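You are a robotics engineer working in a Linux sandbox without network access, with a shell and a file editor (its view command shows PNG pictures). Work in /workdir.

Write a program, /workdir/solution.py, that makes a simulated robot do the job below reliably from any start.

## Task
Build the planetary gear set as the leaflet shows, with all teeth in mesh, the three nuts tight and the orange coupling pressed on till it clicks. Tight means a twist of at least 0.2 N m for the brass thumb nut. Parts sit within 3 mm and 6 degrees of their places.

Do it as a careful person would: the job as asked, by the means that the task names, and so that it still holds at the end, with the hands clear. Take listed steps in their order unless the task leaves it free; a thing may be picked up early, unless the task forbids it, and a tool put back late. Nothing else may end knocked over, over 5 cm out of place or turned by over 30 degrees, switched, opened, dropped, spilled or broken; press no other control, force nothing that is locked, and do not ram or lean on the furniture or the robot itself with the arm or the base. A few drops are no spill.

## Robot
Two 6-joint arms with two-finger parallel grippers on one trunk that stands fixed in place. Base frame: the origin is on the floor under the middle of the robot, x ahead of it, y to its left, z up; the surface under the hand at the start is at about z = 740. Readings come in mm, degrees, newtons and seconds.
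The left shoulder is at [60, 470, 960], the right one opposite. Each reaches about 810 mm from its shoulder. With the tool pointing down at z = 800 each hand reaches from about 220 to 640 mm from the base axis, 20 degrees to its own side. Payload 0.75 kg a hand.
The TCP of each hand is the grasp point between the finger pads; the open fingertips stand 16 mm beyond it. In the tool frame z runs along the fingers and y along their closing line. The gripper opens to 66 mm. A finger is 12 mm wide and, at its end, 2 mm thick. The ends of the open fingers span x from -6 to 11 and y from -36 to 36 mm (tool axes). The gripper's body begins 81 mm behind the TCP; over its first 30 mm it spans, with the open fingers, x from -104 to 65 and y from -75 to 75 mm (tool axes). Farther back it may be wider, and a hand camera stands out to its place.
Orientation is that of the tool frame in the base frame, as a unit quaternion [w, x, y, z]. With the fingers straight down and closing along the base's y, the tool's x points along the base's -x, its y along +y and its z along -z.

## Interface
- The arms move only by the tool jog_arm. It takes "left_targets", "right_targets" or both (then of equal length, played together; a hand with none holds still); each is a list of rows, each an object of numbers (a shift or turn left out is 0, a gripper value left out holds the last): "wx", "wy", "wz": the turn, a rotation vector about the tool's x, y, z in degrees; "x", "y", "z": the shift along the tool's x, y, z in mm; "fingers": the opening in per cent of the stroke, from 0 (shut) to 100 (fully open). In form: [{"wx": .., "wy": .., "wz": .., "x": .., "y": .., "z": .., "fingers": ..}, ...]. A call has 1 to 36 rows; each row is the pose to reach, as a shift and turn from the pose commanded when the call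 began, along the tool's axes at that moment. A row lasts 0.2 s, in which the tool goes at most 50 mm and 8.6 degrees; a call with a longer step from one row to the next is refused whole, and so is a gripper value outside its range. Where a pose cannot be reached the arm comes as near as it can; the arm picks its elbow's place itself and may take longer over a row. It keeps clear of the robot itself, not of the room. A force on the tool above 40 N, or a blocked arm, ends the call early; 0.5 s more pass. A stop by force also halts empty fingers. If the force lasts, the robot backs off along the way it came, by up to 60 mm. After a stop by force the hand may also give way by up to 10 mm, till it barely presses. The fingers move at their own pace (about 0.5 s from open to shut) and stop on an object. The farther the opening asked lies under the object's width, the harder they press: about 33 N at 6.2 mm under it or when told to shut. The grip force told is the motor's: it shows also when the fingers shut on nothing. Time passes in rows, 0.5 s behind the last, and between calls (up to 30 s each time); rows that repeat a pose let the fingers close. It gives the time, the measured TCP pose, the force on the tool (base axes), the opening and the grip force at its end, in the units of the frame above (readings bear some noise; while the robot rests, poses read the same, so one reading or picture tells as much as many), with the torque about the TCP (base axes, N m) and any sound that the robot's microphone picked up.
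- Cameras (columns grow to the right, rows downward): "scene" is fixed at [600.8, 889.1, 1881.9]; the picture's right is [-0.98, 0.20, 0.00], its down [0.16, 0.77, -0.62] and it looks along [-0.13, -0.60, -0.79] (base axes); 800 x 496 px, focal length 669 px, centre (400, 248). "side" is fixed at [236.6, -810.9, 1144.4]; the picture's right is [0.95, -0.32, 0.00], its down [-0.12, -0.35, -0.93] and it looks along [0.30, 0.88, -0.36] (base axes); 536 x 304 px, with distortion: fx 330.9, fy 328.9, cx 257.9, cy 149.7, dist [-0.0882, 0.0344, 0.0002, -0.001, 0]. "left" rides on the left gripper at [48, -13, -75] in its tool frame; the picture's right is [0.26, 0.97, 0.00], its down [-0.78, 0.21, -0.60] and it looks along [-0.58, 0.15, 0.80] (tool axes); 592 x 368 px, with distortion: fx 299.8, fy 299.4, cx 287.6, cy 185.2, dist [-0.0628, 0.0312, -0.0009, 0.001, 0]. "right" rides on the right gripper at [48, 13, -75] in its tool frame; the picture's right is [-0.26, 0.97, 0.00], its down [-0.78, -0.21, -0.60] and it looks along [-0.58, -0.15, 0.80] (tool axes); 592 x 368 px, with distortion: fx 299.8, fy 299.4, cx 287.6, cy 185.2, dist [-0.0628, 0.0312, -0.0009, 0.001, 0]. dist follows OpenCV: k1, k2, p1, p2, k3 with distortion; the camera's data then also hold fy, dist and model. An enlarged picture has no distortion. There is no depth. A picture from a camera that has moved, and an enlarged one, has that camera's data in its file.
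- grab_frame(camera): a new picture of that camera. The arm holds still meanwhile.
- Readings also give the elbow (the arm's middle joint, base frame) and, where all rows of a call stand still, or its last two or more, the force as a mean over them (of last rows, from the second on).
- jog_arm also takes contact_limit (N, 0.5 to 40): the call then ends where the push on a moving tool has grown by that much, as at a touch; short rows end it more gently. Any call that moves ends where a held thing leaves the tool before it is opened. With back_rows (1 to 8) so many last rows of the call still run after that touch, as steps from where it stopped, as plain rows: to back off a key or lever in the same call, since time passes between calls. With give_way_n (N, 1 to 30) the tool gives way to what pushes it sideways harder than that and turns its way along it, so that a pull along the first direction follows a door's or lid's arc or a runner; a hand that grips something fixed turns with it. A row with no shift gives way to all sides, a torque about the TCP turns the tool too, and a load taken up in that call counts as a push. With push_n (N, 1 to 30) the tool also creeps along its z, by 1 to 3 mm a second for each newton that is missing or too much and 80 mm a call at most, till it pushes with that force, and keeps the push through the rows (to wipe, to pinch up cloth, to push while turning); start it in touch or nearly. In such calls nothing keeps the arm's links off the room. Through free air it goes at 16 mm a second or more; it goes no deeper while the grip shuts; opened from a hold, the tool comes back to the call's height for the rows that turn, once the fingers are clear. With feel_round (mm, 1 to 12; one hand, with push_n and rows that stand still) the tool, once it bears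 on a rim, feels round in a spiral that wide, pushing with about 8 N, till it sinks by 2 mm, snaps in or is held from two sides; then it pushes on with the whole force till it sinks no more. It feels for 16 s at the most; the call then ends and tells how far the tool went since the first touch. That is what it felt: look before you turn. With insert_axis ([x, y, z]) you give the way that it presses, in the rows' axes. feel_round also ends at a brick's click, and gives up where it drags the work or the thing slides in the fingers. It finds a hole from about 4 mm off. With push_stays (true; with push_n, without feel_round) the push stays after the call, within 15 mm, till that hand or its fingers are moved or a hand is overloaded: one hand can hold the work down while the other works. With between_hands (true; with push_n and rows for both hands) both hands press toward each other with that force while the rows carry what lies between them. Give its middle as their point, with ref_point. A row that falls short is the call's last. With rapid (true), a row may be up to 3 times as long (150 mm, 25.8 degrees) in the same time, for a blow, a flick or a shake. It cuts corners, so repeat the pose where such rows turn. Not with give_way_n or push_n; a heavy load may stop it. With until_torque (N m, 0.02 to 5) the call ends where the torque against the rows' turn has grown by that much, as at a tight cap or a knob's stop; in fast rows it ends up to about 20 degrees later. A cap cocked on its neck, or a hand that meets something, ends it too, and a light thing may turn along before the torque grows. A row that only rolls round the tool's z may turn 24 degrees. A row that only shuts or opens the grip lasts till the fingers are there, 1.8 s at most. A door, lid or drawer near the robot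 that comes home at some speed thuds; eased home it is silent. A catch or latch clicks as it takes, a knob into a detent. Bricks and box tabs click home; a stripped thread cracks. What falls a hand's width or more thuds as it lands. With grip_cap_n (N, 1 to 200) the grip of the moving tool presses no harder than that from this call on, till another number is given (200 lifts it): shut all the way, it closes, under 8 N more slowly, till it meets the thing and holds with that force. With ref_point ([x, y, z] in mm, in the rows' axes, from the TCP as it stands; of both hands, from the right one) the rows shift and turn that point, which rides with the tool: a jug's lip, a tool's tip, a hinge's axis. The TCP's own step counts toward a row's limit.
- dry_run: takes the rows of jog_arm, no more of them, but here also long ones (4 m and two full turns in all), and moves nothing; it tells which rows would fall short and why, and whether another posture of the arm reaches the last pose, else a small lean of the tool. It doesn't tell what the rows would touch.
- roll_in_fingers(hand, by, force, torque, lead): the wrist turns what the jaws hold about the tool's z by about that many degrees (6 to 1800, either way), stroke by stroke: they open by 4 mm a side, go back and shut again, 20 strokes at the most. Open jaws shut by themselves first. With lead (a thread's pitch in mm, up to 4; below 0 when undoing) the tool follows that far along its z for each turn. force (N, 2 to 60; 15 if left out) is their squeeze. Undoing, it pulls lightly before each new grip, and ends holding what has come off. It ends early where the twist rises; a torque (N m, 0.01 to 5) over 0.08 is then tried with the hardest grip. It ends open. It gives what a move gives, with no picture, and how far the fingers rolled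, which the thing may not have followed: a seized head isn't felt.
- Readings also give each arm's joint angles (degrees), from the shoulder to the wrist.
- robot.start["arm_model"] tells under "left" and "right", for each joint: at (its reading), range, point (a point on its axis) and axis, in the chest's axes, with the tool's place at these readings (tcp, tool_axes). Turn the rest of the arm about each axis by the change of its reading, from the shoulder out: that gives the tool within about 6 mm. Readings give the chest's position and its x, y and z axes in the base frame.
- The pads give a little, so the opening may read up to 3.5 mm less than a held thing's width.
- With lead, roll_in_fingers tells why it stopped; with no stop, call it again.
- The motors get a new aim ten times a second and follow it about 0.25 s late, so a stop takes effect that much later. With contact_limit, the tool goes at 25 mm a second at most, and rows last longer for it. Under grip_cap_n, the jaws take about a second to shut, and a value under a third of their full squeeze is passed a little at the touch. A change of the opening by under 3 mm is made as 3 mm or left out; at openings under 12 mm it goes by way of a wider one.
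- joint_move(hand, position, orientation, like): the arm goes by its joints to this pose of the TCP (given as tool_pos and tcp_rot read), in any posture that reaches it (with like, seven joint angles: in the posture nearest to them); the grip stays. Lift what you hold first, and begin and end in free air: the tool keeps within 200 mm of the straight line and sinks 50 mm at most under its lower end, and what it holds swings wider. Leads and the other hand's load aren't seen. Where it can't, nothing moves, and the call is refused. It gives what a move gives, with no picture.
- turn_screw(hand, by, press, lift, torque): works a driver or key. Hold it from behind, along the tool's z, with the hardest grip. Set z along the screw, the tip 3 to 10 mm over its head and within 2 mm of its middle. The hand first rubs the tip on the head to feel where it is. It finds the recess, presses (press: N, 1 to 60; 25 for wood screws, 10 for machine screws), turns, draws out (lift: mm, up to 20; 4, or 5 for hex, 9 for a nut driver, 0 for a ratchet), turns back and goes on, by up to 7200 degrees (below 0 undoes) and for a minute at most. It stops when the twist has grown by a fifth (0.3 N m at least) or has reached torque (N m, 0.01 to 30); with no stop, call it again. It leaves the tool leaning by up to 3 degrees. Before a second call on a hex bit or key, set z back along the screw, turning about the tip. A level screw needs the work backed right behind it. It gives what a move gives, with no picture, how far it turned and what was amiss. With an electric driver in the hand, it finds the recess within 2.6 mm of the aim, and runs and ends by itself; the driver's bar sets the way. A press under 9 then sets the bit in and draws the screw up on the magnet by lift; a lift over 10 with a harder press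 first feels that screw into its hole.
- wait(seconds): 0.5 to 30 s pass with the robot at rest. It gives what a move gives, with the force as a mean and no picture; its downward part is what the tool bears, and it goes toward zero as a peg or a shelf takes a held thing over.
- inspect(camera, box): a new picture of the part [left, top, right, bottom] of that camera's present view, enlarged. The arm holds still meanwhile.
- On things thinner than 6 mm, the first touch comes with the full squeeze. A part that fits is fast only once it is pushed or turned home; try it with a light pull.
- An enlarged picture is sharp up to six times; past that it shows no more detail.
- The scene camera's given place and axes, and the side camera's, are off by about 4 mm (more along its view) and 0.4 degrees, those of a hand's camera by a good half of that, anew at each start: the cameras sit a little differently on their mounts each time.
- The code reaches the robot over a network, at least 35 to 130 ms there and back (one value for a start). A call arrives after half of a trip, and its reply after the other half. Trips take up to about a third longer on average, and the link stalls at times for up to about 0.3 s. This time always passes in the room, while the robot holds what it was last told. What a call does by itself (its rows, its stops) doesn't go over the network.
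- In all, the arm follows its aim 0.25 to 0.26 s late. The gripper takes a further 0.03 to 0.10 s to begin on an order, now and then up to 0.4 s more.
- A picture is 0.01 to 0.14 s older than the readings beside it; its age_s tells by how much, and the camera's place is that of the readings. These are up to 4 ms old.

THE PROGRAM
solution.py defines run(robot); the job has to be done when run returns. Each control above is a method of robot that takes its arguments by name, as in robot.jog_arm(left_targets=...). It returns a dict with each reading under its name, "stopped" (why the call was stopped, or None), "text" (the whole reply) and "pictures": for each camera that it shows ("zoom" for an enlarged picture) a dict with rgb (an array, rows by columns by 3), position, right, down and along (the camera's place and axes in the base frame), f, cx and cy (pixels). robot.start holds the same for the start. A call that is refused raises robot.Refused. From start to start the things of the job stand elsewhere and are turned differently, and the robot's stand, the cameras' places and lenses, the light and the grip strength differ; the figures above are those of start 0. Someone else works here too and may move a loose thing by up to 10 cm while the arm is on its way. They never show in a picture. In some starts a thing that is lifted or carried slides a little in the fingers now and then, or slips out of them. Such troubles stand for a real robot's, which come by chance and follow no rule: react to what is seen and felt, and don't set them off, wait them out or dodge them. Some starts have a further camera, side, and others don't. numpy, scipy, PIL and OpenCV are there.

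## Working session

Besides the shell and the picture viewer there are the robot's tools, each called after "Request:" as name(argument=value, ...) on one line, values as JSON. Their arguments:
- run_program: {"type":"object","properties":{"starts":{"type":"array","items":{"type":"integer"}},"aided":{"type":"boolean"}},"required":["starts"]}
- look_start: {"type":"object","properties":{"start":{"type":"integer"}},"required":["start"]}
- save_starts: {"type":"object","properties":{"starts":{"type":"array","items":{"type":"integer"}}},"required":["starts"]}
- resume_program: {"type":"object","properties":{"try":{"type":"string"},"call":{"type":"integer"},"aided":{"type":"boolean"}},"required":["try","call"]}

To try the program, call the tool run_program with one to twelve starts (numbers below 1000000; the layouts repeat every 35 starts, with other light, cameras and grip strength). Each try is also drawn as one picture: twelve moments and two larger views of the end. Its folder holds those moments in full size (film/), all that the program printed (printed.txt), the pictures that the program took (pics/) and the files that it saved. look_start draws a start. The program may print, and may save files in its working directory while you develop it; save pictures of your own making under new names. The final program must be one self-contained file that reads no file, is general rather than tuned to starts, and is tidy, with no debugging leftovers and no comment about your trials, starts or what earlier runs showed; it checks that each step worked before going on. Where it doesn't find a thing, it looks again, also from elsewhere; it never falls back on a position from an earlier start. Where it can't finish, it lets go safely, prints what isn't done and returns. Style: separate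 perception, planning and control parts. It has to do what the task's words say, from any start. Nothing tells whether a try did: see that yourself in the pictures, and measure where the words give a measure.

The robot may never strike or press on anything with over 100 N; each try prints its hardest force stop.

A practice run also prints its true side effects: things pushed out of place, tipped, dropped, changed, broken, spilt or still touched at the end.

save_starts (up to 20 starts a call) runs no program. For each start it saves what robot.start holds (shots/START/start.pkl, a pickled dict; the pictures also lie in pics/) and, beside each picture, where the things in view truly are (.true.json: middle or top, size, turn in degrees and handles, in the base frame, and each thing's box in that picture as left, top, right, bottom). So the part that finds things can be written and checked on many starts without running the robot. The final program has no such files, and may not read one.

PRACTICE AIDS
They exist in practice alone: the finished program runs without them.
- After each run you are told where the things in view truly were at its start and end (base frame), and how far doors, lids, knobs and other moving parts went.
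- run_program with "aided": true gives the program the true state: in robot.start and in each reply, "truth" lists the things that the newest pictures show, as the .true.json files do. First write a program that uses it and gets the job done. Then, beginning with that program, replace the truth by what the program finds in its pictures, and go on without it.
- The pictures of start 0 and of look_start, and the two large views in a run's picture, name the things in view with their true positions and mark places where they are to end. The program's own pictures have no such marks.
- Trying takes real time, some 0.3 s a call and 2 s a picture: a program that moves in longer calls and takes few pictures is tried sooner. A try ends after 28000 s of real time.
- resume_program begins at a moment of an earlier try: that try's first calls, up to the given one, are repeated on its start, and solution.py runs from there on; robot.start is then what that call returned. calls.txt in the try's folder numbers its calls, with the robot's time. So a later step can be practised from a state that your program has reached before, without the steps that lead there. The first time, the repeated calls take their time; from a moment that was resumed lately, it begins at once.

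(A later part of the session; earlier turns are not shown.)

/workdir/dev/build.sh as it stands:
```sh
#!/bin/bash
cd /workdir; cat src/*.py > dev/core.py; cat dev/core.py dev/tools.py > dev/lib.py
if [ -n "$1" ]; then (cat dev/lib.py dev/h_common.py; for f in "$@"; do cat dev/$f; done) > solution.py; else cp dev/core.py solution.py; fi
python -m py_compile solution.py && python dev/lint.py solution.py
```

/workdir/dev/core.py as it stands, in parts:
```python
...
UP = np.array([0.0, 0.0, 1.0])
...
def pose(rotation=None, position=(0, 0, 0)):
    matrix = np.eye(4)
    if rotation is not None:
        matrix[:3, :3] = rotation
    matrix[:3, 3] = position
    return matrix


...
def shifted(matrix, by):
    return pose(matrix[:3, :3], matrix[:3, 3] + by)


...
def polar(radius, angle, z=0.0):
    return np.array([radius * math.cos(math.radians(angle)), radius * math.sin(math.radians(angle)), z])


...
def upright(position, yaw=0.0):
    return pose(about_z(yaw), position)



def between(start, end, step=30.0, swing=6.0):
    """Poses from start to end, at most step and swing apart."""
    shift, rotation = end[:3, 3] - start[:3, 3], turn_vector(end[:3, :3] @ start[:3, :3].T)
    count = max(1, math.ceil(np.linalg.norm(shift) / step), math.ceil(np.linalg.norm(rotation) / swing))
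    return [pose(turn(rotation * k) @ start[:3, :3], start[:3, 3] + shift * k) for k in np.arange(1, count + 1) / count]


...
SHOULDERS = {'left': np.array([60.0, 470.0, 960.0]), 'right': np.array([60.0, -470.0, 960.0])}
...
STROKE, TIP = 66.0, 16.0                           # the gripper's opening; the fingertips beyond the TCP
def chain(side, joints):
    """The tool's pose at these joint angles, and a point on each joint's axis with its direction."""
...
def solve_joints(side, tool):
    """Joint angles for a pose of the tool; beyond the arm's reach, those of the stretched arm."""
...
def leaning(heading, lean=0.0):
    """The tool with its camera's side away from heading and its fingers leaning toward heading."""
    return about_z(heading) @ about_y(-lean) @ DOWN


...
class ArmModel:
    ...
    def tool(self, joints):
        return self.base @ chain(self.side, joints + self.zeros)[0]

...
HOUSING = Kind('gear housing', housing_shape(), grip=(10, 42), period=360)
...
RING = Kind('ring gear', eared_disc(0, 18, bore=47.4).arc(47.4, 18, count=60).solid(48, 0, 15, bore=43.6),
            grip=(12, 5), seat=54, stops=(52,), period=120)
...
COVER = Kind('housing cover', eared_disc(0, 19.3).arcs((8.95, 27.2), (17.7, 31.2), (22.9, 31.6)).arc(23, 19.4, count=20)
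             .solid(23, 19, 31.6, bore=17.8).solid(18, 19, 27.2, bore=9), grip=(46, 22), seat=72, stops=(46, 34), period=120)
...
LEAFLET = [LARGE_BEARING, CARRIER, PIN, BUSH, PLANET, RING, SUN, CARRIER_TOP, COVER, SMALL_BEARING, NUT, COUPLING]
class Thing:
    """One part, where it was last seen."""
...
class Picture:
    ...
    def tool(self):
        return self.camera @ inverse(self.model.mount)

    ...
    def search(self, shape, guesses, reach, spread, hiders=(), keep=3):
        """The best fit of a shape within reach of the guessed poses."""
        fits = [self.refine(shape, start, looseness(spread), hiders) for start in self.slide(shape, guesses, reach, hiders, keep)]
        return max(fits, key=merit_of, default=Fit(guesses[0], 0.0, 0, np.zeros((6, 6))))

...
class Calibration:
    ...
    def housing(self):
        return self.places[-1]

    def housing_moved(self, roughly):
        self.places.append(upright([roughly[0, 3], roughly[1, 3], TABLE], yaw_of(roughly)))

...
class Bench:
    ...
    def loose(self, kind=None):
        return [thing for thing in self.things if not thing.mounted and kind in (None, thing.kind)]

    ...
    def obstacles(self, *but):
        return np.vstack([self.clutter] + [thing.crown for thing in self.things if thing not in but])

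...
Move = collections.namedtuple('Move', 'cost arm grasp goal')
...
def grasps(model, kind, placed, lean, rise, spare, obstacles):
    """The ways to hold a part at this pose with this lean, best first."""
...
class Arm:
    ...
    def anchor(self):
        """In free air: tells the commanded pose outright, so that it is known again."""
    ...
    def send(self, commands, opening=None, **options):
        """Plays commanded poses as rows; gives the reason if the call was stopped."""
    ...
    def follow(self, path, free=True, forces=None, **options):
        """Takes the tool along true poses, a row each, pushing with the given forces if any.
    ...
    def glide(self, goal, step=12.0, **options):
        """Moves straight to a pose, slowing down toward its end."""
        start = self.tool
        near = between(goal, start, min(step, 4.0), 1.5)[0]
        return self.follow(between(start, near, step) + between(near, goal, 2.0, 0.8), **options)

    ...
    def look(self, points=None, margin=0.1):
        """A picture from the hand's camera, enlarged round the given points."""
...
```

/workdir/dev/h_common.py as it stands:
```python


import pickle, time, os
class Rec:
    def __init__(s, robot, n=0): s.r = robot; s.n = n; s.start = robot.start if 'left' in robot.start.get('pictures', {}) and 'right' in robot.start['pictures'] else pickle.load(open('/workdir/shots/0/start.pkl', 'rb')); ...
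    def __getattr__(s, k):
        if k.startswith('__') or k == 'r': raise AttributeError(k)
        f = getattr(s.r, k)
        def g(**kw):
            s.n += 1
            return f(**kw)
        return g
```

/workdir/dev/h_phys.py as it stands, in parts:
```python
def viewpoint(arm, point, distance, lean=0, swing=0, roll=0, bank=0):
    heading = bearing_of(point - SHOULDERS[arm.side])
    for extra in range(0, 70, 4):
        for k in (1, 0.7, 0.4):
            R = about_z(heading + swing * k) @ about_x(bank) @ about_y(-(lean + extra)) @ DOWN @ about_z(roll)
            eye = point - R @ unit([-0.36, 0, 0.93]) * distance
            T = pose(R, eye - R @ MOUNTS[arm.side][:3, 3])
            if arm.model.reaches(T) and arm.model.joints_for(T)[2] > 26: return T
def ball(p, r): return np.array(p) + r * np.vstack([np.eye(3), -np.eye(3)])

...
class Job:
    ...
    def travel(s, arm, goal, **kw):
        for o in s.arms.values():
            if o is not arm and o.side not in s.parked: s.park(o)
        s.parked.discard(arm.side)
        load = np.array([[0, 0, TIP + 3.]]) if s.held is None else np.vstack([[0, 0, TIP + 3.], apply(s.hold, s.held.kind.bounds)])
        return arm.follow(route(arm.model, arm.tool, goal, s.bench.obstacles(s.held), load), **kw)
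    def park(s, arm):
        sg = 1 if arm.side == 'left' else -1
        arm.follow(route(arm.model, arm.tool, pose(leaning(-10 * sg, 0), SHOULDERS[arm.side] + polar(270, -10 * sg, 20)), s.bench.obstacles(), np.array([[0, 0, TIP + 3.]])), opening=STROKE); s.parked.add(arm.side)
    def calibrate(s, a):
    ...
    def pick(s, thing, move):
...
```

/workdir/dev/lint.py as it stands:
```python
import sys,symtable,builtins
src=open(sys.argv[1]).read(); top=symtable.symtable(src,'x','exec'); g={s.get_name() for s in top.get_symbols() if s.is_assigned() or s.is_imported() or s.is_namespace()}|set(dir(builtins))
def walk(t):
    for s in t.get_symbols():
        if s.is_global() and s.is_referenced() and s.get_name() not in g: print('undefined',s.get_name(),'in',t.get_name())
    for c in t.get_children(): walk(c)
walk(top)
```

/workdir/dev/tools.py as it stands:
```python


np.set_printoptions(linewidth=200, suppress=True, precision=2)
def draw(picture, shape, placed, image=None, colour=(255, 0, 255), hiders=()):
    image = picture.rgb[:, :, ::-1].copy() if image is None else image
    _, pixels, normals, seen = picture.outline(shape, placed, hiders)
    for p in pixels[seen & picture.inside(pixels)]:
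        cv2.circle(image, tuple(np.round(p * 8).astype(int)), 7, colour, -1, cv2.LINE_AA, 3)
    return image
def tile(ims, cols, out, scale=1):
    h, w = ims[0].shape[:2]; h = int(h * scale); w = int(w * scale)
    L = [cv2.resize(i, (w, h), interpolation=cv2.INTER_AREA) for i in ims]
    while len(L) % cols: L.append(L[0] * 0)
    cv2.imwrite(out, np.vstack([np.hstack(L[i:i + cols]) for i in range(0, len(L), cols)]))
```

```bash
cd /workdir; cut -c1-200 runs/029_start0/printed.txt | head -20
```

```text
found 0.8374260839889748 [ 312.85 -168.47  739.68]
found 0.8388553219536845 [ 312.85 -168.56  739.57]
housing cover 45.8 [-67.09  64.39  41.51  -4.05  43.15   3.01]
-0.6 -0.1  z 778 e [-1.33 -0.16 -0.1 ] [ 0.8 -0.1 -0.3]
-1.2 -0.2  z 778 e [-1.79 -0.47  0.33] [ 5.  -9.6 -3.2]
-1.7999999999999998 -0.30000000000000004  z 778 e [-2.42 -0.28  0.07] [  6.1 -14.2  -8.1]
-2.4 -0.4  z 778 e [-2.67 -0.79  0.09] [ 3.6 -7.6 -8.2]
-3.0 -0.5  z 779 e [-3.29 -0.56 -0.22] [  8.5 -16.4 -10.5]
-3.5999999999999996 -0.6000000000000001  z 779 e [-3.79 -0.61 -0.24] [  6.2 -15.3 -11.9]
-4.2 -0.7000000000000001  z 779 e [-4.3  -0.78 -0.2 ] [  7.2 -18.4 -14.4]
-4.8 -0.8  z 779 e [-4.91 -0.73 -0.11] [ 10.9 -25.3 -16.1]
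-5.3999999999999995 -0.9 stopped in row 1 (le z 778 e [-5.53 -0.72  0.07] [  4.9 -13.3   0.5]
found 0.9334219635661748 [ 525.81 -139.59  739.59]
found 0.931197306331655 [ 526.02 -139.4   739.58]
ring gear 0.0 [ 46.26  47.65  79.68 -34.99  28.2   57.67]
-0.6 -0.1  z 763 e [-1.1  -0.46  0.29] [-2.9 -2.2  1.2]
-1.2 -0.2  z 763 e [-1.68 -0.52  0.3 ] [ 1.4  3.  -3.6]
-1.7999999999999998 -0.30000000000000004  z 762 e [-2.21 -0.69  0.05] [-0.9 -0.6 -5.1]
-2.4 -0.4  z 768 e [-2.33 -0.62  0.19] [ 4.8  4.3 -6. ]
-3.0 -0.5  z 774 e [-2.31 -0.7   0.35] [ 2.9  3.6 -5.6]
```

```bash
cd /workdir && cat > dev/r5.py <<'EOF'
def setup_truth(j, robot):
    b = j.bench; T = robot.start['truth']; K = {k.name: k for k in LEAFLET}
    h = [t for t in T if t['name'] == 'gear housing'][0]
    b.calibration.housing_moved(upright(np.array([*h['centre'][:2], 740]) + polar(4, h['yaw']), h['yaw']))
    b.housing = Thing(HOUSING, b.calibration.housing); b.housing.mounted = True; b.things = [b.housing]
    for t in T:
        if t['name'] in K: b.things.append(Thing(K[t['name']], upright([*t['centre'][:2], 740], t['yaw'])))
def run(robot):
    j = Job(Rec(robot)); setup_truth(j, robot); b = j.bench
    for a in j.arms.values(): a.anchor(); j.park(a)
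    arm = j.arms['right']; j.calibrate(arm)
    k = COVER if b.loose(COVER) and int(robot.start['truth'][0]['centre'][0]) % 2 else RING; t = b.loose(k)[0]
    j.travel(arm, viewpoint(arm, t.position, 300), opening=STROKE); pic = arm.look(ball(t.position, 160), 0)
    f = pic.search(k.shape, [upright(t.position, y) for y in range(0, 120, 4)], 120, b.ON_TABLE, keep=8); t.pose = f.pose
    for attempt in range(3):
        g = grasps(arm.model, k, t.pose, 30, 40, 12, b.obstacles(t))[0]
        if j.pick(t, Move(0, arm, g, None)): break
    print(k.name); arm.glide(shifted(arm.tool, UP * (930 - arm.tool[2, 3])))
    def at(r, lean, z=900): return pose(leaning(20, lean), SHOULDERS['right'] + polar(r, 20, z - 960))
    def load(q):
        _, p, _ = chain('right', q); T = chain('right', q)[0]; u = polar(1, q[0]); return (p[2] - p[0]) @ u, (p[4] - p[0]) @ u, (T[:3, 3] - p[0]) @ u
    for lean, rs in ((30, (450, 540, 570)), (0, (470, 500, 520, 540, 555, 570, 585)), (30, (590, 610, 625, 640, 655, 670))) if int(robot.start['truth'][0]['centre'][1]) % 2 else ((30, (450, 540, 570, 590, 610, 625, 640, 655, 670)),):
        for r in rs:
            st = arm.follow(between(arm.tool, at(r, lean), 12, 3), free=False); c = solve_joints('right', arm.command)
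            arm.send([chain('right', c + [0, 0.7 * i, 0, 0, 0, 0])[0] for i in (1, 2)]); dn = arm.joints[1] - c[1] - 1.4; q = arm.joints.copy()
            st = st or arm.send([chain('right', c - [0, 0.7 * i, 0, 0, 0, 0])[0] for i in range(-1, 5)]); e, w, tc = load(q)
            print(lean, r, 'e %.0f w %.0f t %.0f L %.2f' % (e, w, tc, (9.2 * e + 12.5 * w) / 1000), 'down %.2f up %.2f moved %.2f' % (dn, arm.joints[1] - c[1] + 2.8, q[1] - arm.joints[1]), arm.force, (st or '')[:20])
            if st or q[1] - arm.joints[1] < 0.3: return
EOF
dev/build.sh h_phys.py r5.py; python - <<'EOF'
import json
for s in range(8):
    T=json.load(open(f'/workdir/shots/{s}/pics/000_scene.true.json'))['things']; print(s,T[0]['centre'],[(t['name'],t['centre']) for t in T if t['name'] in('ring gear','housing cover')])
EOF
```

```text
0 [489.0, 44.0, 790.0] [('ring gear', [522.0, -142.0, 749.0]), ('housing cover', [318.0, -160.0, 756.0])]
1 [481.0, 157.0, 790.0] [('ring gear', [546.0, -64.0, 749.0]), ('housing cover', [347.0, -86.0, 756.0])]
2 [502.0, 111.0, 790.0] [('ring gear', [541.0, -70.0, 749.0]), ('housing cover', [355.0, -117.0, 756.0])]
3 [573.0, 16.0, 790.0] [('ring gear', [585.0, -199.0, 749.0]), ('housing cover', [386.0, -244.0, 756.0])]
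4 [538.0, 54.0, 790.0] [('ring gear', [528.0, -143.0, 749.0]), ('housing cover', [357.0, -205.0, 756.0])]
5 [516.0, -10.0, 790.0] [('ring gear', [555.0, -187.0, 749.0]), ('housing cover', [360.0, -264.0, 756.0])]
6 [504.0, 49.0, 790.0] [('ring gear', [572.0, -165.0, 749.0]), ('housing cover', [388.0, -160.0, 756.0])]
7 [503.0, 134.0, 790.0] [('ring gear', [525.0, -35.0, 749.0]), ('housing cover', [362.0, -110.0, 756.0])]
```

Request:
run_program(starts=[1,2,3,4,5,6], aided=true)

```text
start 1: the program ran to its end; ended at 126 s after 74 calls; force stops 0; side effects: gs cover is still touched; picture: runs/030_start1/film.png
truly, at the start (base frame, mm): gear housing middle [481.0, 157.0, 790.0], turned -93.0 degrees; large bearing middle [362.0, 578.0, 746.0], turned -2.0 degrees; planet carrier middle [451.0, 393.0, 762.0], turned 17.0 degrees; planet pin middle [664.0, 554.0, 756.0], turned 63.0 degrees; bronze bush middle [634.0, 187.0, 749.0], turned 168.0 degrees; planet gear middle [376.0, 503.0, 748.0], turned 103.0 degrees; planet pin middle [592.0, 316.0, 756.0], turned -123.0 degrees; bronze bush middle [368.0, 384.0, 749.0], turned -138.0 degrees; planet gear middle [284.0, 470.0, 748.0], turned -98.0 degrees; planet pin middle [590.0, 162.0, 756.0], turned -52.0 degrees; bronze bush middle [363.0, 181.0, 749.0], turned 62.0 degrees; planet gear middle [353.0, 254.0, 748.0], turned 53.0 degrees; ring gear middle [546.0, -64.0, 749.0], turned 13.0 degrees; sun gear shaft middle [279.0, 390.0, 775.0], turned -138.0 degrees; carrier top middle [427.0, -276.0, 745.0], turned 95.0 degrees; housing cover middle [347.0, -86.0, 756.0], turned 148.0 degrees
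truly, at the end (base frame, mm): gear housing middle [481.0, 157.0, 790.0], turned -93.0 degrees; large bearing middle [362.0, 578.0, 746.0], turned -2.0 degrees; planet carrier middle [451.0, 393.0, 762.0], turned 17.0 degrees; planet pin middle [664.0, 554.0, 756.0], turned 63.0 degrees; bronze bush middle [634.0, 187.0, 749.0], turned 168.0 degrees; planet gear middle [376.0, 503.0, 748.0], turned 103.0 degrees; planet pin middle [592.0, 316.0, 756.0], turned -123.0 degrees; bronze bush middle [368.0, 384.0, 749.0], turned -138.0 degrees; planet gear middle [284.0, 470.0, 748.0], turned -98.0 degrees; planet pin middle [590.0, 162.0, 756.0], turned -52.0 degrees; bronze bush middle [363.0, 181.0, 749.0], turned 62.0 degrees; planet gear middle [353.0, 254.0, 748.0], turned 53.0 degrees; ring gear middle [546.0, -64.0, 749.0], turned 13.0 degrees; sun gear shaft middle [279.0, 390.0, 775.0], turned -138.0 degrees; carrier top middle [427.0, -276.0, 745.0], turned 95.0 degrees; housing cover middle [715.0, -258.0, 879.0], turned 157.0 degrees
 found 0.80 [ 0.29  0.26 -0.24]
 grasp err [ 0.27  0.12 -0.07] [ 0.27  0.12 -0.07] width 45.5 F 30.5 moved [ 0.05 -0.25 -0.25]
  held 0.74 n149 [ 0.53 -0.05  0.24  0.2  -0.17 -0.04]
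 lifted None 45.5 [  0.7   1.4 -10.5]
housing cover
30 450 e 112 w 352 t 454 L 5.42 down 0.42 up 1.78 moved 2.84 [ 3.6  2.3 -8.4] 
30 540 e 179 w 442 t 542 L 7.17 down 0.63 up 2.64 moved 2.19 [ 5.   2.7 -9. ] 
30 570 e 200 w 471 t 573 L 7.72 down 0.36 up 2.55 moved 2.01 [ 5.6  1.7 -8.5] 
0 470 e 192 w 472 t 475 L 7.67 down 0.50 up 2.17 moved 2.53 [11.1  3.7 -5.6] 
0 500 e 214 w 501 t 504 L 8.24 down 0.35 up 2.54 moved 2.01 [ 4.6  1.4 -7.7] 
0 520 e 230 w 521 t 525 L 8.63 down 0.32 up 2.25 moved 2.28 [13.3  4.4 -4.3] 
0 540 e 246 w 541 t 544 L 9.02 down 0.29 up 2.81 moved 1.67 [13.1  5.4 -4.7] 
0 555 e 259 w 557 t 562 L 9.34 down 0.40 up 3.02 moved 1.58 [ 2.6  0.8 -8.6] 
0 570 e 273 w 572 t 578 L 9.66 down 0.65 up 3.34 moved 1.51 [ 3.6  0.7 -8. ] 
0 585 e 289 w 588 t 590 L 10.00 down 0.85 up 3.23 moved 1.82 [-2.  -1.1 -8.3] 
30 590 e 212 w 490 t 594 L 8.07 down 1.32 up 2.71 moved 2.82 [ 7.7  2.7 -7.3] 
30 610 e 229 w 512 t 612 L 8.50 down 0.57 up 2.94 moved 1.84 [ 6.6  2.8 -8.6] 
30 625 e 240 w 526 t 627 L 8.78 down 0.61 up 2.89 moved 1.92 [ 4.9  2.5 -8.8] 
30 640 e 251 w 542 t 643 L 9.09 down 0.75 up 2.83 moved 2.12 [15.   5.8 -6.1] 
30 655 e 261 w 556 t 660 L 9.36 down 0.21 up 3.32 moved 1.08 [11.5  4.3 -6.9] 
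30 670 e 271 w 570 t 674 L 9.62 down -0.41 up 3.68 moved 0.11 [16.9  6.3 -9.4]

start 2: the program ran to its end; ended at 51 s after 28 calls; force stops 2, the hardest at 40 N; side effects: gs ring is still touched; picture: runs/030_start2/film.png
truly, at the start (base frame, mm): gear housing middle [502.0, 111.0, 790.0], turned -89.0 degrees; large bearing middle [347.0, 76.0, 746.0], turned -113.0 degrees; planet carrier middle [593.0, 297.0, 764.0], turned 176.0 degrees; planet pin middle [340.0, 510.0, 756.0], turned -126.0 degrees; bronze bush middle [418.0, 362.0, 749.0], turned -2.0 degrees; planet gear middle [285.0, 447.0, 748.0], turned -24.0 degrees; planet pin middle [731.0, 400.0, 756.0], turned -83.0 degrees; bronze bush middle [622.0, 212.0, 749.0], turned 23.0 degrees; planet gear middle [316.0, 234.0, 748.0], turned 75.0 degrees; planet pin middle [484.0, 235.0, 756.0], turned 85.0 degrees; bronze bush middle [421.0, 430.0, 749.0], turned -80.0 degrees; planet gear middle [679.0, 420.0, 748.0], turned -153.0 degrees; ring gear middle [541.0, -70.0, 749.0], turned 6.0 degrees; sun gear shaft middle [343.0, 303.0, 775.0], turned 169.0 degrees; carrier top middle [608.0, -201.0, 745.0], turned 78.0 degrees; housing cover middle [355.0, -117.0, 756.0], turned -86.0 degrees
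truly, at the end (base frame, mm): gear housing middle [502.0, 111.0, 790.0], turned -89.0 degrees; large bearing middle [347.0, 76.0, 746.0], turned -113.0 degrees; planet carrier middle [593.0, 297.0, 764.0], turned 176.0 degrees; planet pin middle [340.0, 510.0, 756.0], turned -126.0 degrees; bronze bush middle [418.0, 362.0, 749.0], turned -2.0 degrees; planet gear middle [285.0, 447.0, 748.0], turned -24.0 degrees; planet pin middle [731.0, 400.0, 756.0], turned -83.0 degrees; bronze bush middle [622.0, 212.0, 749.0], turned 23.0 degrees; planet gear middle [316.0, 234.0, 748.0], turned 75.0 degrees; planet pin middle [484.0, 235.0, 756.0], turned 85.0 degrees; bronze bush middle [421.0, 430.0, 749.0], turned -80.0 degrees; planet gear middle [679.0, 420.0, 748.0], turned -153.0 degrees; ring gear middle [525.0, -90.0, 749.0], turned 4.0 degrees; sun gear shaft middle [343.0, 303.0, 775.0], turned 169.0 degrees; carrier top middle [608.0, -201.0, 745.0], turned 78.0 degrees; housing cover middle [355.0, -117.0, 756.0], turned -86.0 degrees
 found 0.85 [-0.07 -0.48  0.1 ]
 grasp err [-0.09  0.38  0.34] [-0.09  0.38  0.34] width 12.5 F 32.4 moved [ 0.4  -0.11 -0.01]
  held 0.83 n68 [-0.64  0.2  -0.78  2.2  -2.41 -0.84]
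 lifted None 12.4 [ 16.   15.3 -20.4]
ring gear
30 450 e 271 w 527 t 610 L 9.08 down -1.10 up 3.10 moved 0.00 [-8.2 -7.9 11.4] stopped in row 4 (ri

start 3: the program ran to its end; ended at 90 s after 53 calls; force stops 0; side effects: gs cover is still touched; picture: runs/030_start3/film.png
truly, at the start (base frame, mm): gear housing middle [573.0, 16.0, 790.0], turned 94.0 degrees; large bearing middle [345.0, 217.0, 746.0], turned 165.0 degrees; planet carrier middle [713.0, 355.0, 762.0], turned -19.0 degrees; planet pin middle [397.0, 156.0, 756.0], turned 144.0 degrees; bronze bush middle [346.0, -6.0, 749.0], turned -172.0 degrees; planet gear middle [376.0, 49.0, 748.0], turned -63.0 degrees; planet pin middle [688.0, 95.0, 756.0], turned 115.0 degrees; bronze bush middle [470.0, 315.0, 749.0], turned -25.0 degrees; planet gear middle [480.0, 265.0, 748.0], turned -82.0 degrees; planet pin middle [520.0, 129.0, 756.0], turned 79.0 degrees; bronze bush middle [465.0, 384.0, 749.0], turned 22.0 degrees; planet gear middle [521.0, 411.0, 748.0], turned 25.0 degrees; ring gear middle [585.0, -199.0, 749.0], turned -109.0 degrees; sun gear shaft middle [486.0, 204.0, 775.0], turned 114.0 degrees; carrier top middle [753.0, -325.0, 745.0], turned 154.0 degrees; housing cover middle [386.0, -244.0, 756.0], turned -80.0 degrees
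truly, at the end (base frame, mm): gear housing middle [573.0, 16.0, 790.0], turned 94.0 degrees; large bearing middle [345.0, 217.0, 746.0], turned 165.0 degrees; planet carrier middle [713.0, 355.0, 762.0], turned -19.0 degrees; planet pin middle [397.0, 156.0, 756.0], turned 144.0 degrees; bronze bush middle [346.0, -6.0, 749.0], turned -172.0 degrees; planet gear middle [376.0, 49.0, 748.0], turned -63.0 degrees; planet pin middle [688.0, 95.0, 756.0], turned 115.0 degrees; bronze bush middle [470.0, 315.0, 749.0], turned -25.0 degrees; planet gear middle [480.0, 265.0, 748.0], turned -82.0 degrees; planet pin middle [520.0, 129.0, 756.0], turned 79.0 degrees; bronze bush middle [465.0, 384.0, 749.0], turned 22.0 degrees; planet gear middle [521.0, 411.0, 748.0], turned 25.0 degrees; ring gear middle [585.0, -199.0, 749.0], turned -109.0 degrees; sun gear shaft middle [486.0, 204.0, 775.0], turned 114.0 degrees; carrier top middle [753.0, -325.0, 745.0], turned 154.0 degrees; housing cover middle [676.0, -237.0, 880.0], turned -47.0 degrees
 found 0.68 [-0.51  0.17 -0.12]
 grasp err [ 0.22  0.42 -0.22] [ 0.22  0.42 -0.22] width 45.6 F 29.8 moved [ 0.18  0.25 -0.33]
  held 0.67 n156 [-0.59  0.44 -0.06 -0.05  0.15 -0.31]
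 lifted None 45.6 [ 0.6  0.2 -9.6]
housing cover
30 450 e 112 w 351 t 439 L 5.42 down 0.54 up 1.99 moved 2.74 [ 1.7  1.4 -9.1] 
30 540 e 179 w 441 t 527 L 7.16 down 0.56 up 2.42 moved 2.34 [ 5.1  2.9 -7.2] 
30 570 e 200 w 471 t 557 L 7.73 down 0.56 up 2.56 moved 2.20 [ 7.5  4.6 -7. ] 
30 590 e 215 w 491 t 577 L 8.11 down 0.64 up 2.57 moved 2.27 [ 6.6  2.2 -9.3] 
30 610 e 229 w 511 t 597 L 8.49 down 0.59 up 2.85 moved 1.94 [ 3.1  2.  -8.9] 
30 625 e 240 w 525 t 612 L 8.77 down 0.52 up 2.88 moved 1.83 [ 7.8  3.6 -8.5] 
30 640 e 251 w 541 t 627 L 9.08 down 0.69 up 2.81 moved 2.08 [ 8.7  3.1 -7.1] 
30 655 e 262 w 557 t 642 L 9.37 down 0.73 up 2.92 moved 2.01 [12.7  4.7 -6.5] 
30 670 e 274 w 572 t 657 L 9.67 down 0.75 up 3.42 moved 1.53 [ 5.6  2.  -8.2]

start 4: the program ran to its end; ended at 80 s after 44 calls; force stops 0; side effects: gs ring is still touched; picture: runs/030_start4/film.png
truly, at the start (base frame, mm): gear housing middle [538.0, 54.0, 790.0], turned -179.0 degrees; large bearing middle [415.0, 259.0, 746.0], turned 153.0 degrees; planet carrier middle [386.0, 391.0, 762.0], turned -112.0 degrees; planet pin middle [591.0, 163.0, 756.0], turned 113.0 degrees; bronze bush middle [629.0, 288.0, 749.0], turned -55.0 degrees; planet gear middle [394.0, 187.0, 748.0], turned -153.0 degrees; planet pin middle [722.0, 371.0, 756.0], turned 117.0 degrees; bronze bush middle [679.0, 316.0, 749.0], turned 114.0 degrees; planet gear middle [437.0, 483.0, 748.0], turned -11.0 degrees; planet pin middle [484.0, 297.0, 756.0], turned 44.0 degrees; bronze bush middle [331.0, 86.0, 749.0], turned -60.0 degrees; planet gear middle [342.0, 259.0, 748.0], turned -93.0 degrees; ring gear middle [528.0, -143.0, 749.0], turned -72.0 degrees; sun gear shaft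 middle [276.0, 196.0, 775.0], turned -153.0 degrees; carrier top middle [732.0, -265.0, 745.0], turned 50.0 degrees; housing cover middle [357.0, -205.0, 756.0], turned -91.0 degrees
truly, at the end (base frame, mm): gear housing middle [538.0, 54.0, 790.0], turned -179.0 degrees; large bearing middle [415.0, 259.0, 746.0], turned 153.0 degrees; planet carrier middle [386.0, 391.0, 762.0], turned -112.0 degrees; planet pin middle [591.0, 163.0, 756.0], turned 113.0 degrees; bronze bush middle [629.0, 288.0, 749.0], turned -55.0 degrees; planet gear middle [394.0, 187.0, 748.0], turned -153.0 degrees; planet pin middle [722.0, 371.0, 756.0], turned 117.0 degrees; bronze bush middle [679.0, 316.0, 749.0], turned 114.0 degrees; planet gear middle [437.0, 483.0, 748.0], turned -11.0 degrees; planet pin middle [484.0, 297.0, 756.0], turned 44.0 degrees; bronze bush middle [331.0, 86.0, 749.0], turned -60.0 degrees; planet gear middle [342.0, 259.0, 748.0], turned -93.0 degrees; ring gear middle [633.0, -194.0, 874.0], turned -105.0 degrees; sun gear shaft middle [276.0, 196.0, 775.0], turned -153.0 degrees; carrier top middle [732.0, -265.0, 745.0], turned 50.0 degrees; housing cover middle [357.0, -205.0, 756.0], turned -91.0 degrees
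 found 0.86 [-0.21 -0.25 -0.04]
 grasp err [ 0.44 -0.38  1.22] [ 0.44 -0.38  1.22] width 12.3 F 33.2 moved [-0.02  0.91 -0.21]
  held 0.80 n45 [-2.25 -1.31 -1.07 -1.3  -0.36  2.63]
 lifted None 12.3 [  8.9   4.7 -13.4]
ring gear
30 450 e 106 w 350 t 452 L 5.35 down 0.87 up 2.45 moved 2.62 [  8.9   2.8 -10.5] 
30 540 e 179 w 443 t 540 L 7.18 down 0.82 up 2.96 moved 2.06 [  5.7   1.9 -11. ] 
30 570 e 200 w 472 t 569 L 7.74 down 0.74 up 3.09 moved 1.85 [  7.3   2.5 -11.9] 
30 590 e 214 w 491 t 589 L 8.11 down 0.65 up 3.22 moved 1.63 [  3.9   1.1 -11.6] 
30 610 e 229 w 513 t 610 L 8.52 down 0.92 up 3.32 moved 1.79 [  3.7   1.4 -12.6] 
30 625 e 239 w 526 t 623 L 8.78 down 0.76 up 5.06 moved -0.11 [ 13.7   5.7 -16.1]

start 5: the program ran to its end; ended at 76 s after 41 calls; force stops 0; side effects: gs ring is still touched; picture: runs/030_start5/film.png
truly, at the start (base frame, mm): gear housing middle [516.0, -10.0, 790.0], turned -83.0 degrees; large bearing middle [455.0, 314.0, 746.0], turned -2.0 degrees; planet carrier middle [672.0, 276.0, 762.0], turned 14.0 degrees; planet pin middle [480.0, 255.0, 756.0], turned -140.0 degrees; bronze bush middle [367.0, 88.0, 749.0], turned 97.0 degrees; planet gear middle [397.0, 391.0, 748.0], turned 33.0 degrees; planet pin middle [373.0, 127.0, 756.0], turned 163.0 degrees; bronze bush middle [271.0, 133.0, 749.0], turned -154.0 degrees; planet gear middle [668.0, 378.0, 748.0], turned -21.0 degrees; planet pin middle [418.0, 229.0, 756.0], turned 178.0 degrees; bronze bush middle [614.0, 114.0, 749.0], turned 148.0 degrees; planet gear middle [350.0, 32.0, 748.0], turned -69.0 degrees; ring gear middle [555.0, -187.0, 749.0], turned -89.0 degrees; sun gear shaft middle [426.0, 177.0, 775.0], turned -133.0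 degrees; carrier top middle [617.0, -370.0, 745.0], turned -102.0 degrees; housing cover middle [360.0, -264.0, 756.0], turned 79.0 degrees
truly, at the end (base frame, mm): gear housing middle [516.0, -10.0, 790.0], turned -83.0 degrees; large bearing middle [455.0, 314.0, 746.0], turned -2.0 degrees; planet carrier middle [672.0, 276.0, 762.0], turned 14.0 degrees; planet pin middle [480.0, 255.0, 756.0], turned -140.0 degrees; bronze bush middle [367.0, 88.0, 749.0], turned 97.0 degrees; planet gear middle [397.0, 391.0, 748.0], turned 33.0 degrees; planet pin middle [373.0, 127.0, 756.0], turned 163.0 degrees; bronze bush middle [271.0, 133.0, 749.0], turned -154.0 degrees; planet gear middle [668.0, 378.0, 748.0], turned -21.0 degrees; planet pin middle [418.0, 229.0, 756.0], turned 178.0 degrees; bronze bush middle [614.0, 114.0, 749.0], turned 148.0 degrees; planet gear middle [350.0, 32.0, 748.0], turned -69.0 degrees; ring gear middle [613.0, -207.0, 874.0], turned -50.0 degrees; sun gear shaft middle [426.0, 177.0, 775.0], turned -133.0 degrees; carrier top middle [617.0, -370.0, 745.0], turned -102.0 degrees; housing cover middle [360.0, -264.0, 756.0], turned 79.0 degrees
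 found 0.84 [ 0.04  0.72 -0.23]
 grasp err [ 0.17  0.06 -0.53] [ 0.17  0.06 -0.53] width 12.4 F 33.3 moved [ 0.29  0.   -0.02]
  held 0.78 n41 [-1.23  0.83 -1.19 -0.73 -0.29  1.5 ]
 lifted None 12.4 [  7.    3.7 -14.7]
ring gear
30 450 e 106 w 351 t 454 L 5.36 down 1.04 up 2.32 moved 2.92 [11.   3.9 -8.5] 
30 540 e 179 w 442 t 541 L 7.18 down 0.86 up 3.02 moved 2.04 [  3.    0.6 -13.5] 
30 570 e 201 w 472 t 571 L 7.75 down 0.85 up 3.23 moved 1.81 [  3.9   1.8 -13.3] 
30 590 e 215 w 492 t 590 L 8.13 down 0.90 up 3.34 moved 1.75 [  7.1   3.  -12.3] 
30 610 e 229 w 512 t 611 L 8.51 down 0.87 up 4.92 moved 0.15 [ 22.3   8.2 -15. ]

start 6: the program ran to its end; ended at 52 s after 29 calls; force stops 2, the hardest at 40 N; side effects: gs ring is still touched; picture: runs/030_start6/film.png
truly, at the start (base frame, mm): gear housing middle [504.0, 49.0, 790.0], turned -94.0 degrees; large bearing middle [677.0, 280.0, 746.0], turned 130.0 degrees; planet carrier middle [434.0, 302.0, 762.0], turned -37.0 degrees; planet pin middle [274.0, 216.0, 756.0], turned 70.0 degrees; bronze bush middle [626.0, 128.0, 749.0], turned -93.0 degrees; planet gear middle [301.0, 429.0, 748.0], turned 25.0 degrees; planet pin middle [359.0, 220.0, 756.0], turned -73.0 degrees; bronze bush middle [373.0, 69.0, 749.0], turned 49.0 degrees; planet gear middle [342.0, 282.0, 748.0], turned 69.0 degrees; planet pin middle [397.0, 166.0, 756.0], turned 81.0 degrees; bronze bush middle [274.0, 331.0, 749.0], turned 65.0 degrees; planet gear middle [465.0, 206.0, 748.0], turned -160.0 degrees; ring gear middle [572.0, -165.0, 749.0], turned 0.0 degrees; sun gear shaft middle [266.0, 29.0, 775.0], turned 47.0 degrees; carrier top middle [518.0, -408.0, 745.0], turned -37.0 degrees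; housing cover middle [388.0, -160.0, 756.0], turned -89.0 degrees
truly, at the end (base frame, mm): gear housing middle [504.0, 49.0, 790.0], turned -94.0 degrees; large bearing middle [677.0, 280.0, 746.0], turned 130.0 degrees; planet carrier middle [434.0, 302.0, 762.0], turned -37.0 degrees; planet pin middle [274.0, 216.0, 756.0], turned 70.0 degrees; bronze bush middle [626.0, 128.0, 749.0], turned -93.0 degrees; planet gear middle [301.0, 429.0, 748.0], turned 25.0 degrees; planet pin middle [359.0, 220.0, 756.0], turned -73.0 degrees; bronze bush middle [373.0, 69.0, 749.0], turned 49.0 degrees; planet gear middle [342.0, 282.0, 748.0], turned 69.0 degrees; planet pin middle [397.0, 166.0, 756.0], turned 81.0 degrees; bronze bush middle [274.0, 331.0, 749.0], turned 65.0 degrees; planet gear middle [465.0, 206.0, 748.0], turned -160.0 degrees; ring gear middle [548.0, -183.0, 749.0], turned -3.0 degrees; sun gear shaft middle [266.0, 29.0, 775.0], turned 47.0 degrees; carrier top middle [518.0, -408.0, 745.0], turned -37.0 degrees; housing cover middle [388.0, -160.0, 756.0], turned -89.0 degrees
 found 0.79 [-0.63  1.12  0.33]
 grasp err [1.94 0.9  0.86] [-0.85 -0.84 -1.89] width 12.4 F 32.9 moved [-0.1  -0.11  0.1 ]
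  held 0.74 n48 [-0.94  0.27 -0.93  1.85 -3.02 -1.44]
 lifted None 12.4 [ 13.3  10.5 -15.8]
ring gear
30 450 e 264 w 509 t 589 L 8.78 down -1.09 up 3.11 moved 0.00 [-10.7  -8.8  12.1] stopped in row 4 (ri
```

```bash
cd /workdir; ls; ls src dev; wc -l src/*.py dev/h_*.py; cat dev/build.sh
```

```text
__pycache__
dev
pics
runs
shots
solution.py
src
start0
v
dev:
b.py
base0.py
build.sh
cal.py
core.py
fc.py
fitcore.py
h_collect.py
h_common.py
h_phys.py
hous.py
hous_fit.pkl
hous_fit2.pkl
kin0.py
lib.py
lib_old.py
lint.py
meas.pkl
meas.py
montage.py
off.py
plan_view.py
plot.py
r1.py
r2.py
r3.py
r4.py
r5.py
sheet.py
show.py
stats.py
stitch.py
t.py
tile.py
tools.py

src:
a_geometry.py
b_kinematics.py
c_shape.py
d_parts.py
e_fit.py
f_calib.py
g_bench.py
i_plan.py
j_arm.py
  113 src/a_geometry.py
   92 src/b_kinematics.py
  127 src/c_shape.py
  126 src/d_parts.py
  184 src/e_fit.py
   42 src/f_calib.py
  100 src/g_bench.py
  110 src/i_plan.py
  130 src/j_arm.py
   59 dev/h_collect.py
   12 dev/h_common.py
  183 dev/h_phys.py
 1278 total
#!/bin/bash
cd /workdir; cat src/*.py > dev/core.py; cat dev/core.py dev/tools.py > dev/lib.py
if [ -n "$1" ]; then (cat dev/lib.py dev/h_common.py; for f in "$@"; do cat dev/$f; done) > solution.py; else cp dev/core.py solution.py; fi
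python -m py_compile solution.py && python dev/lint.py solution.py
```

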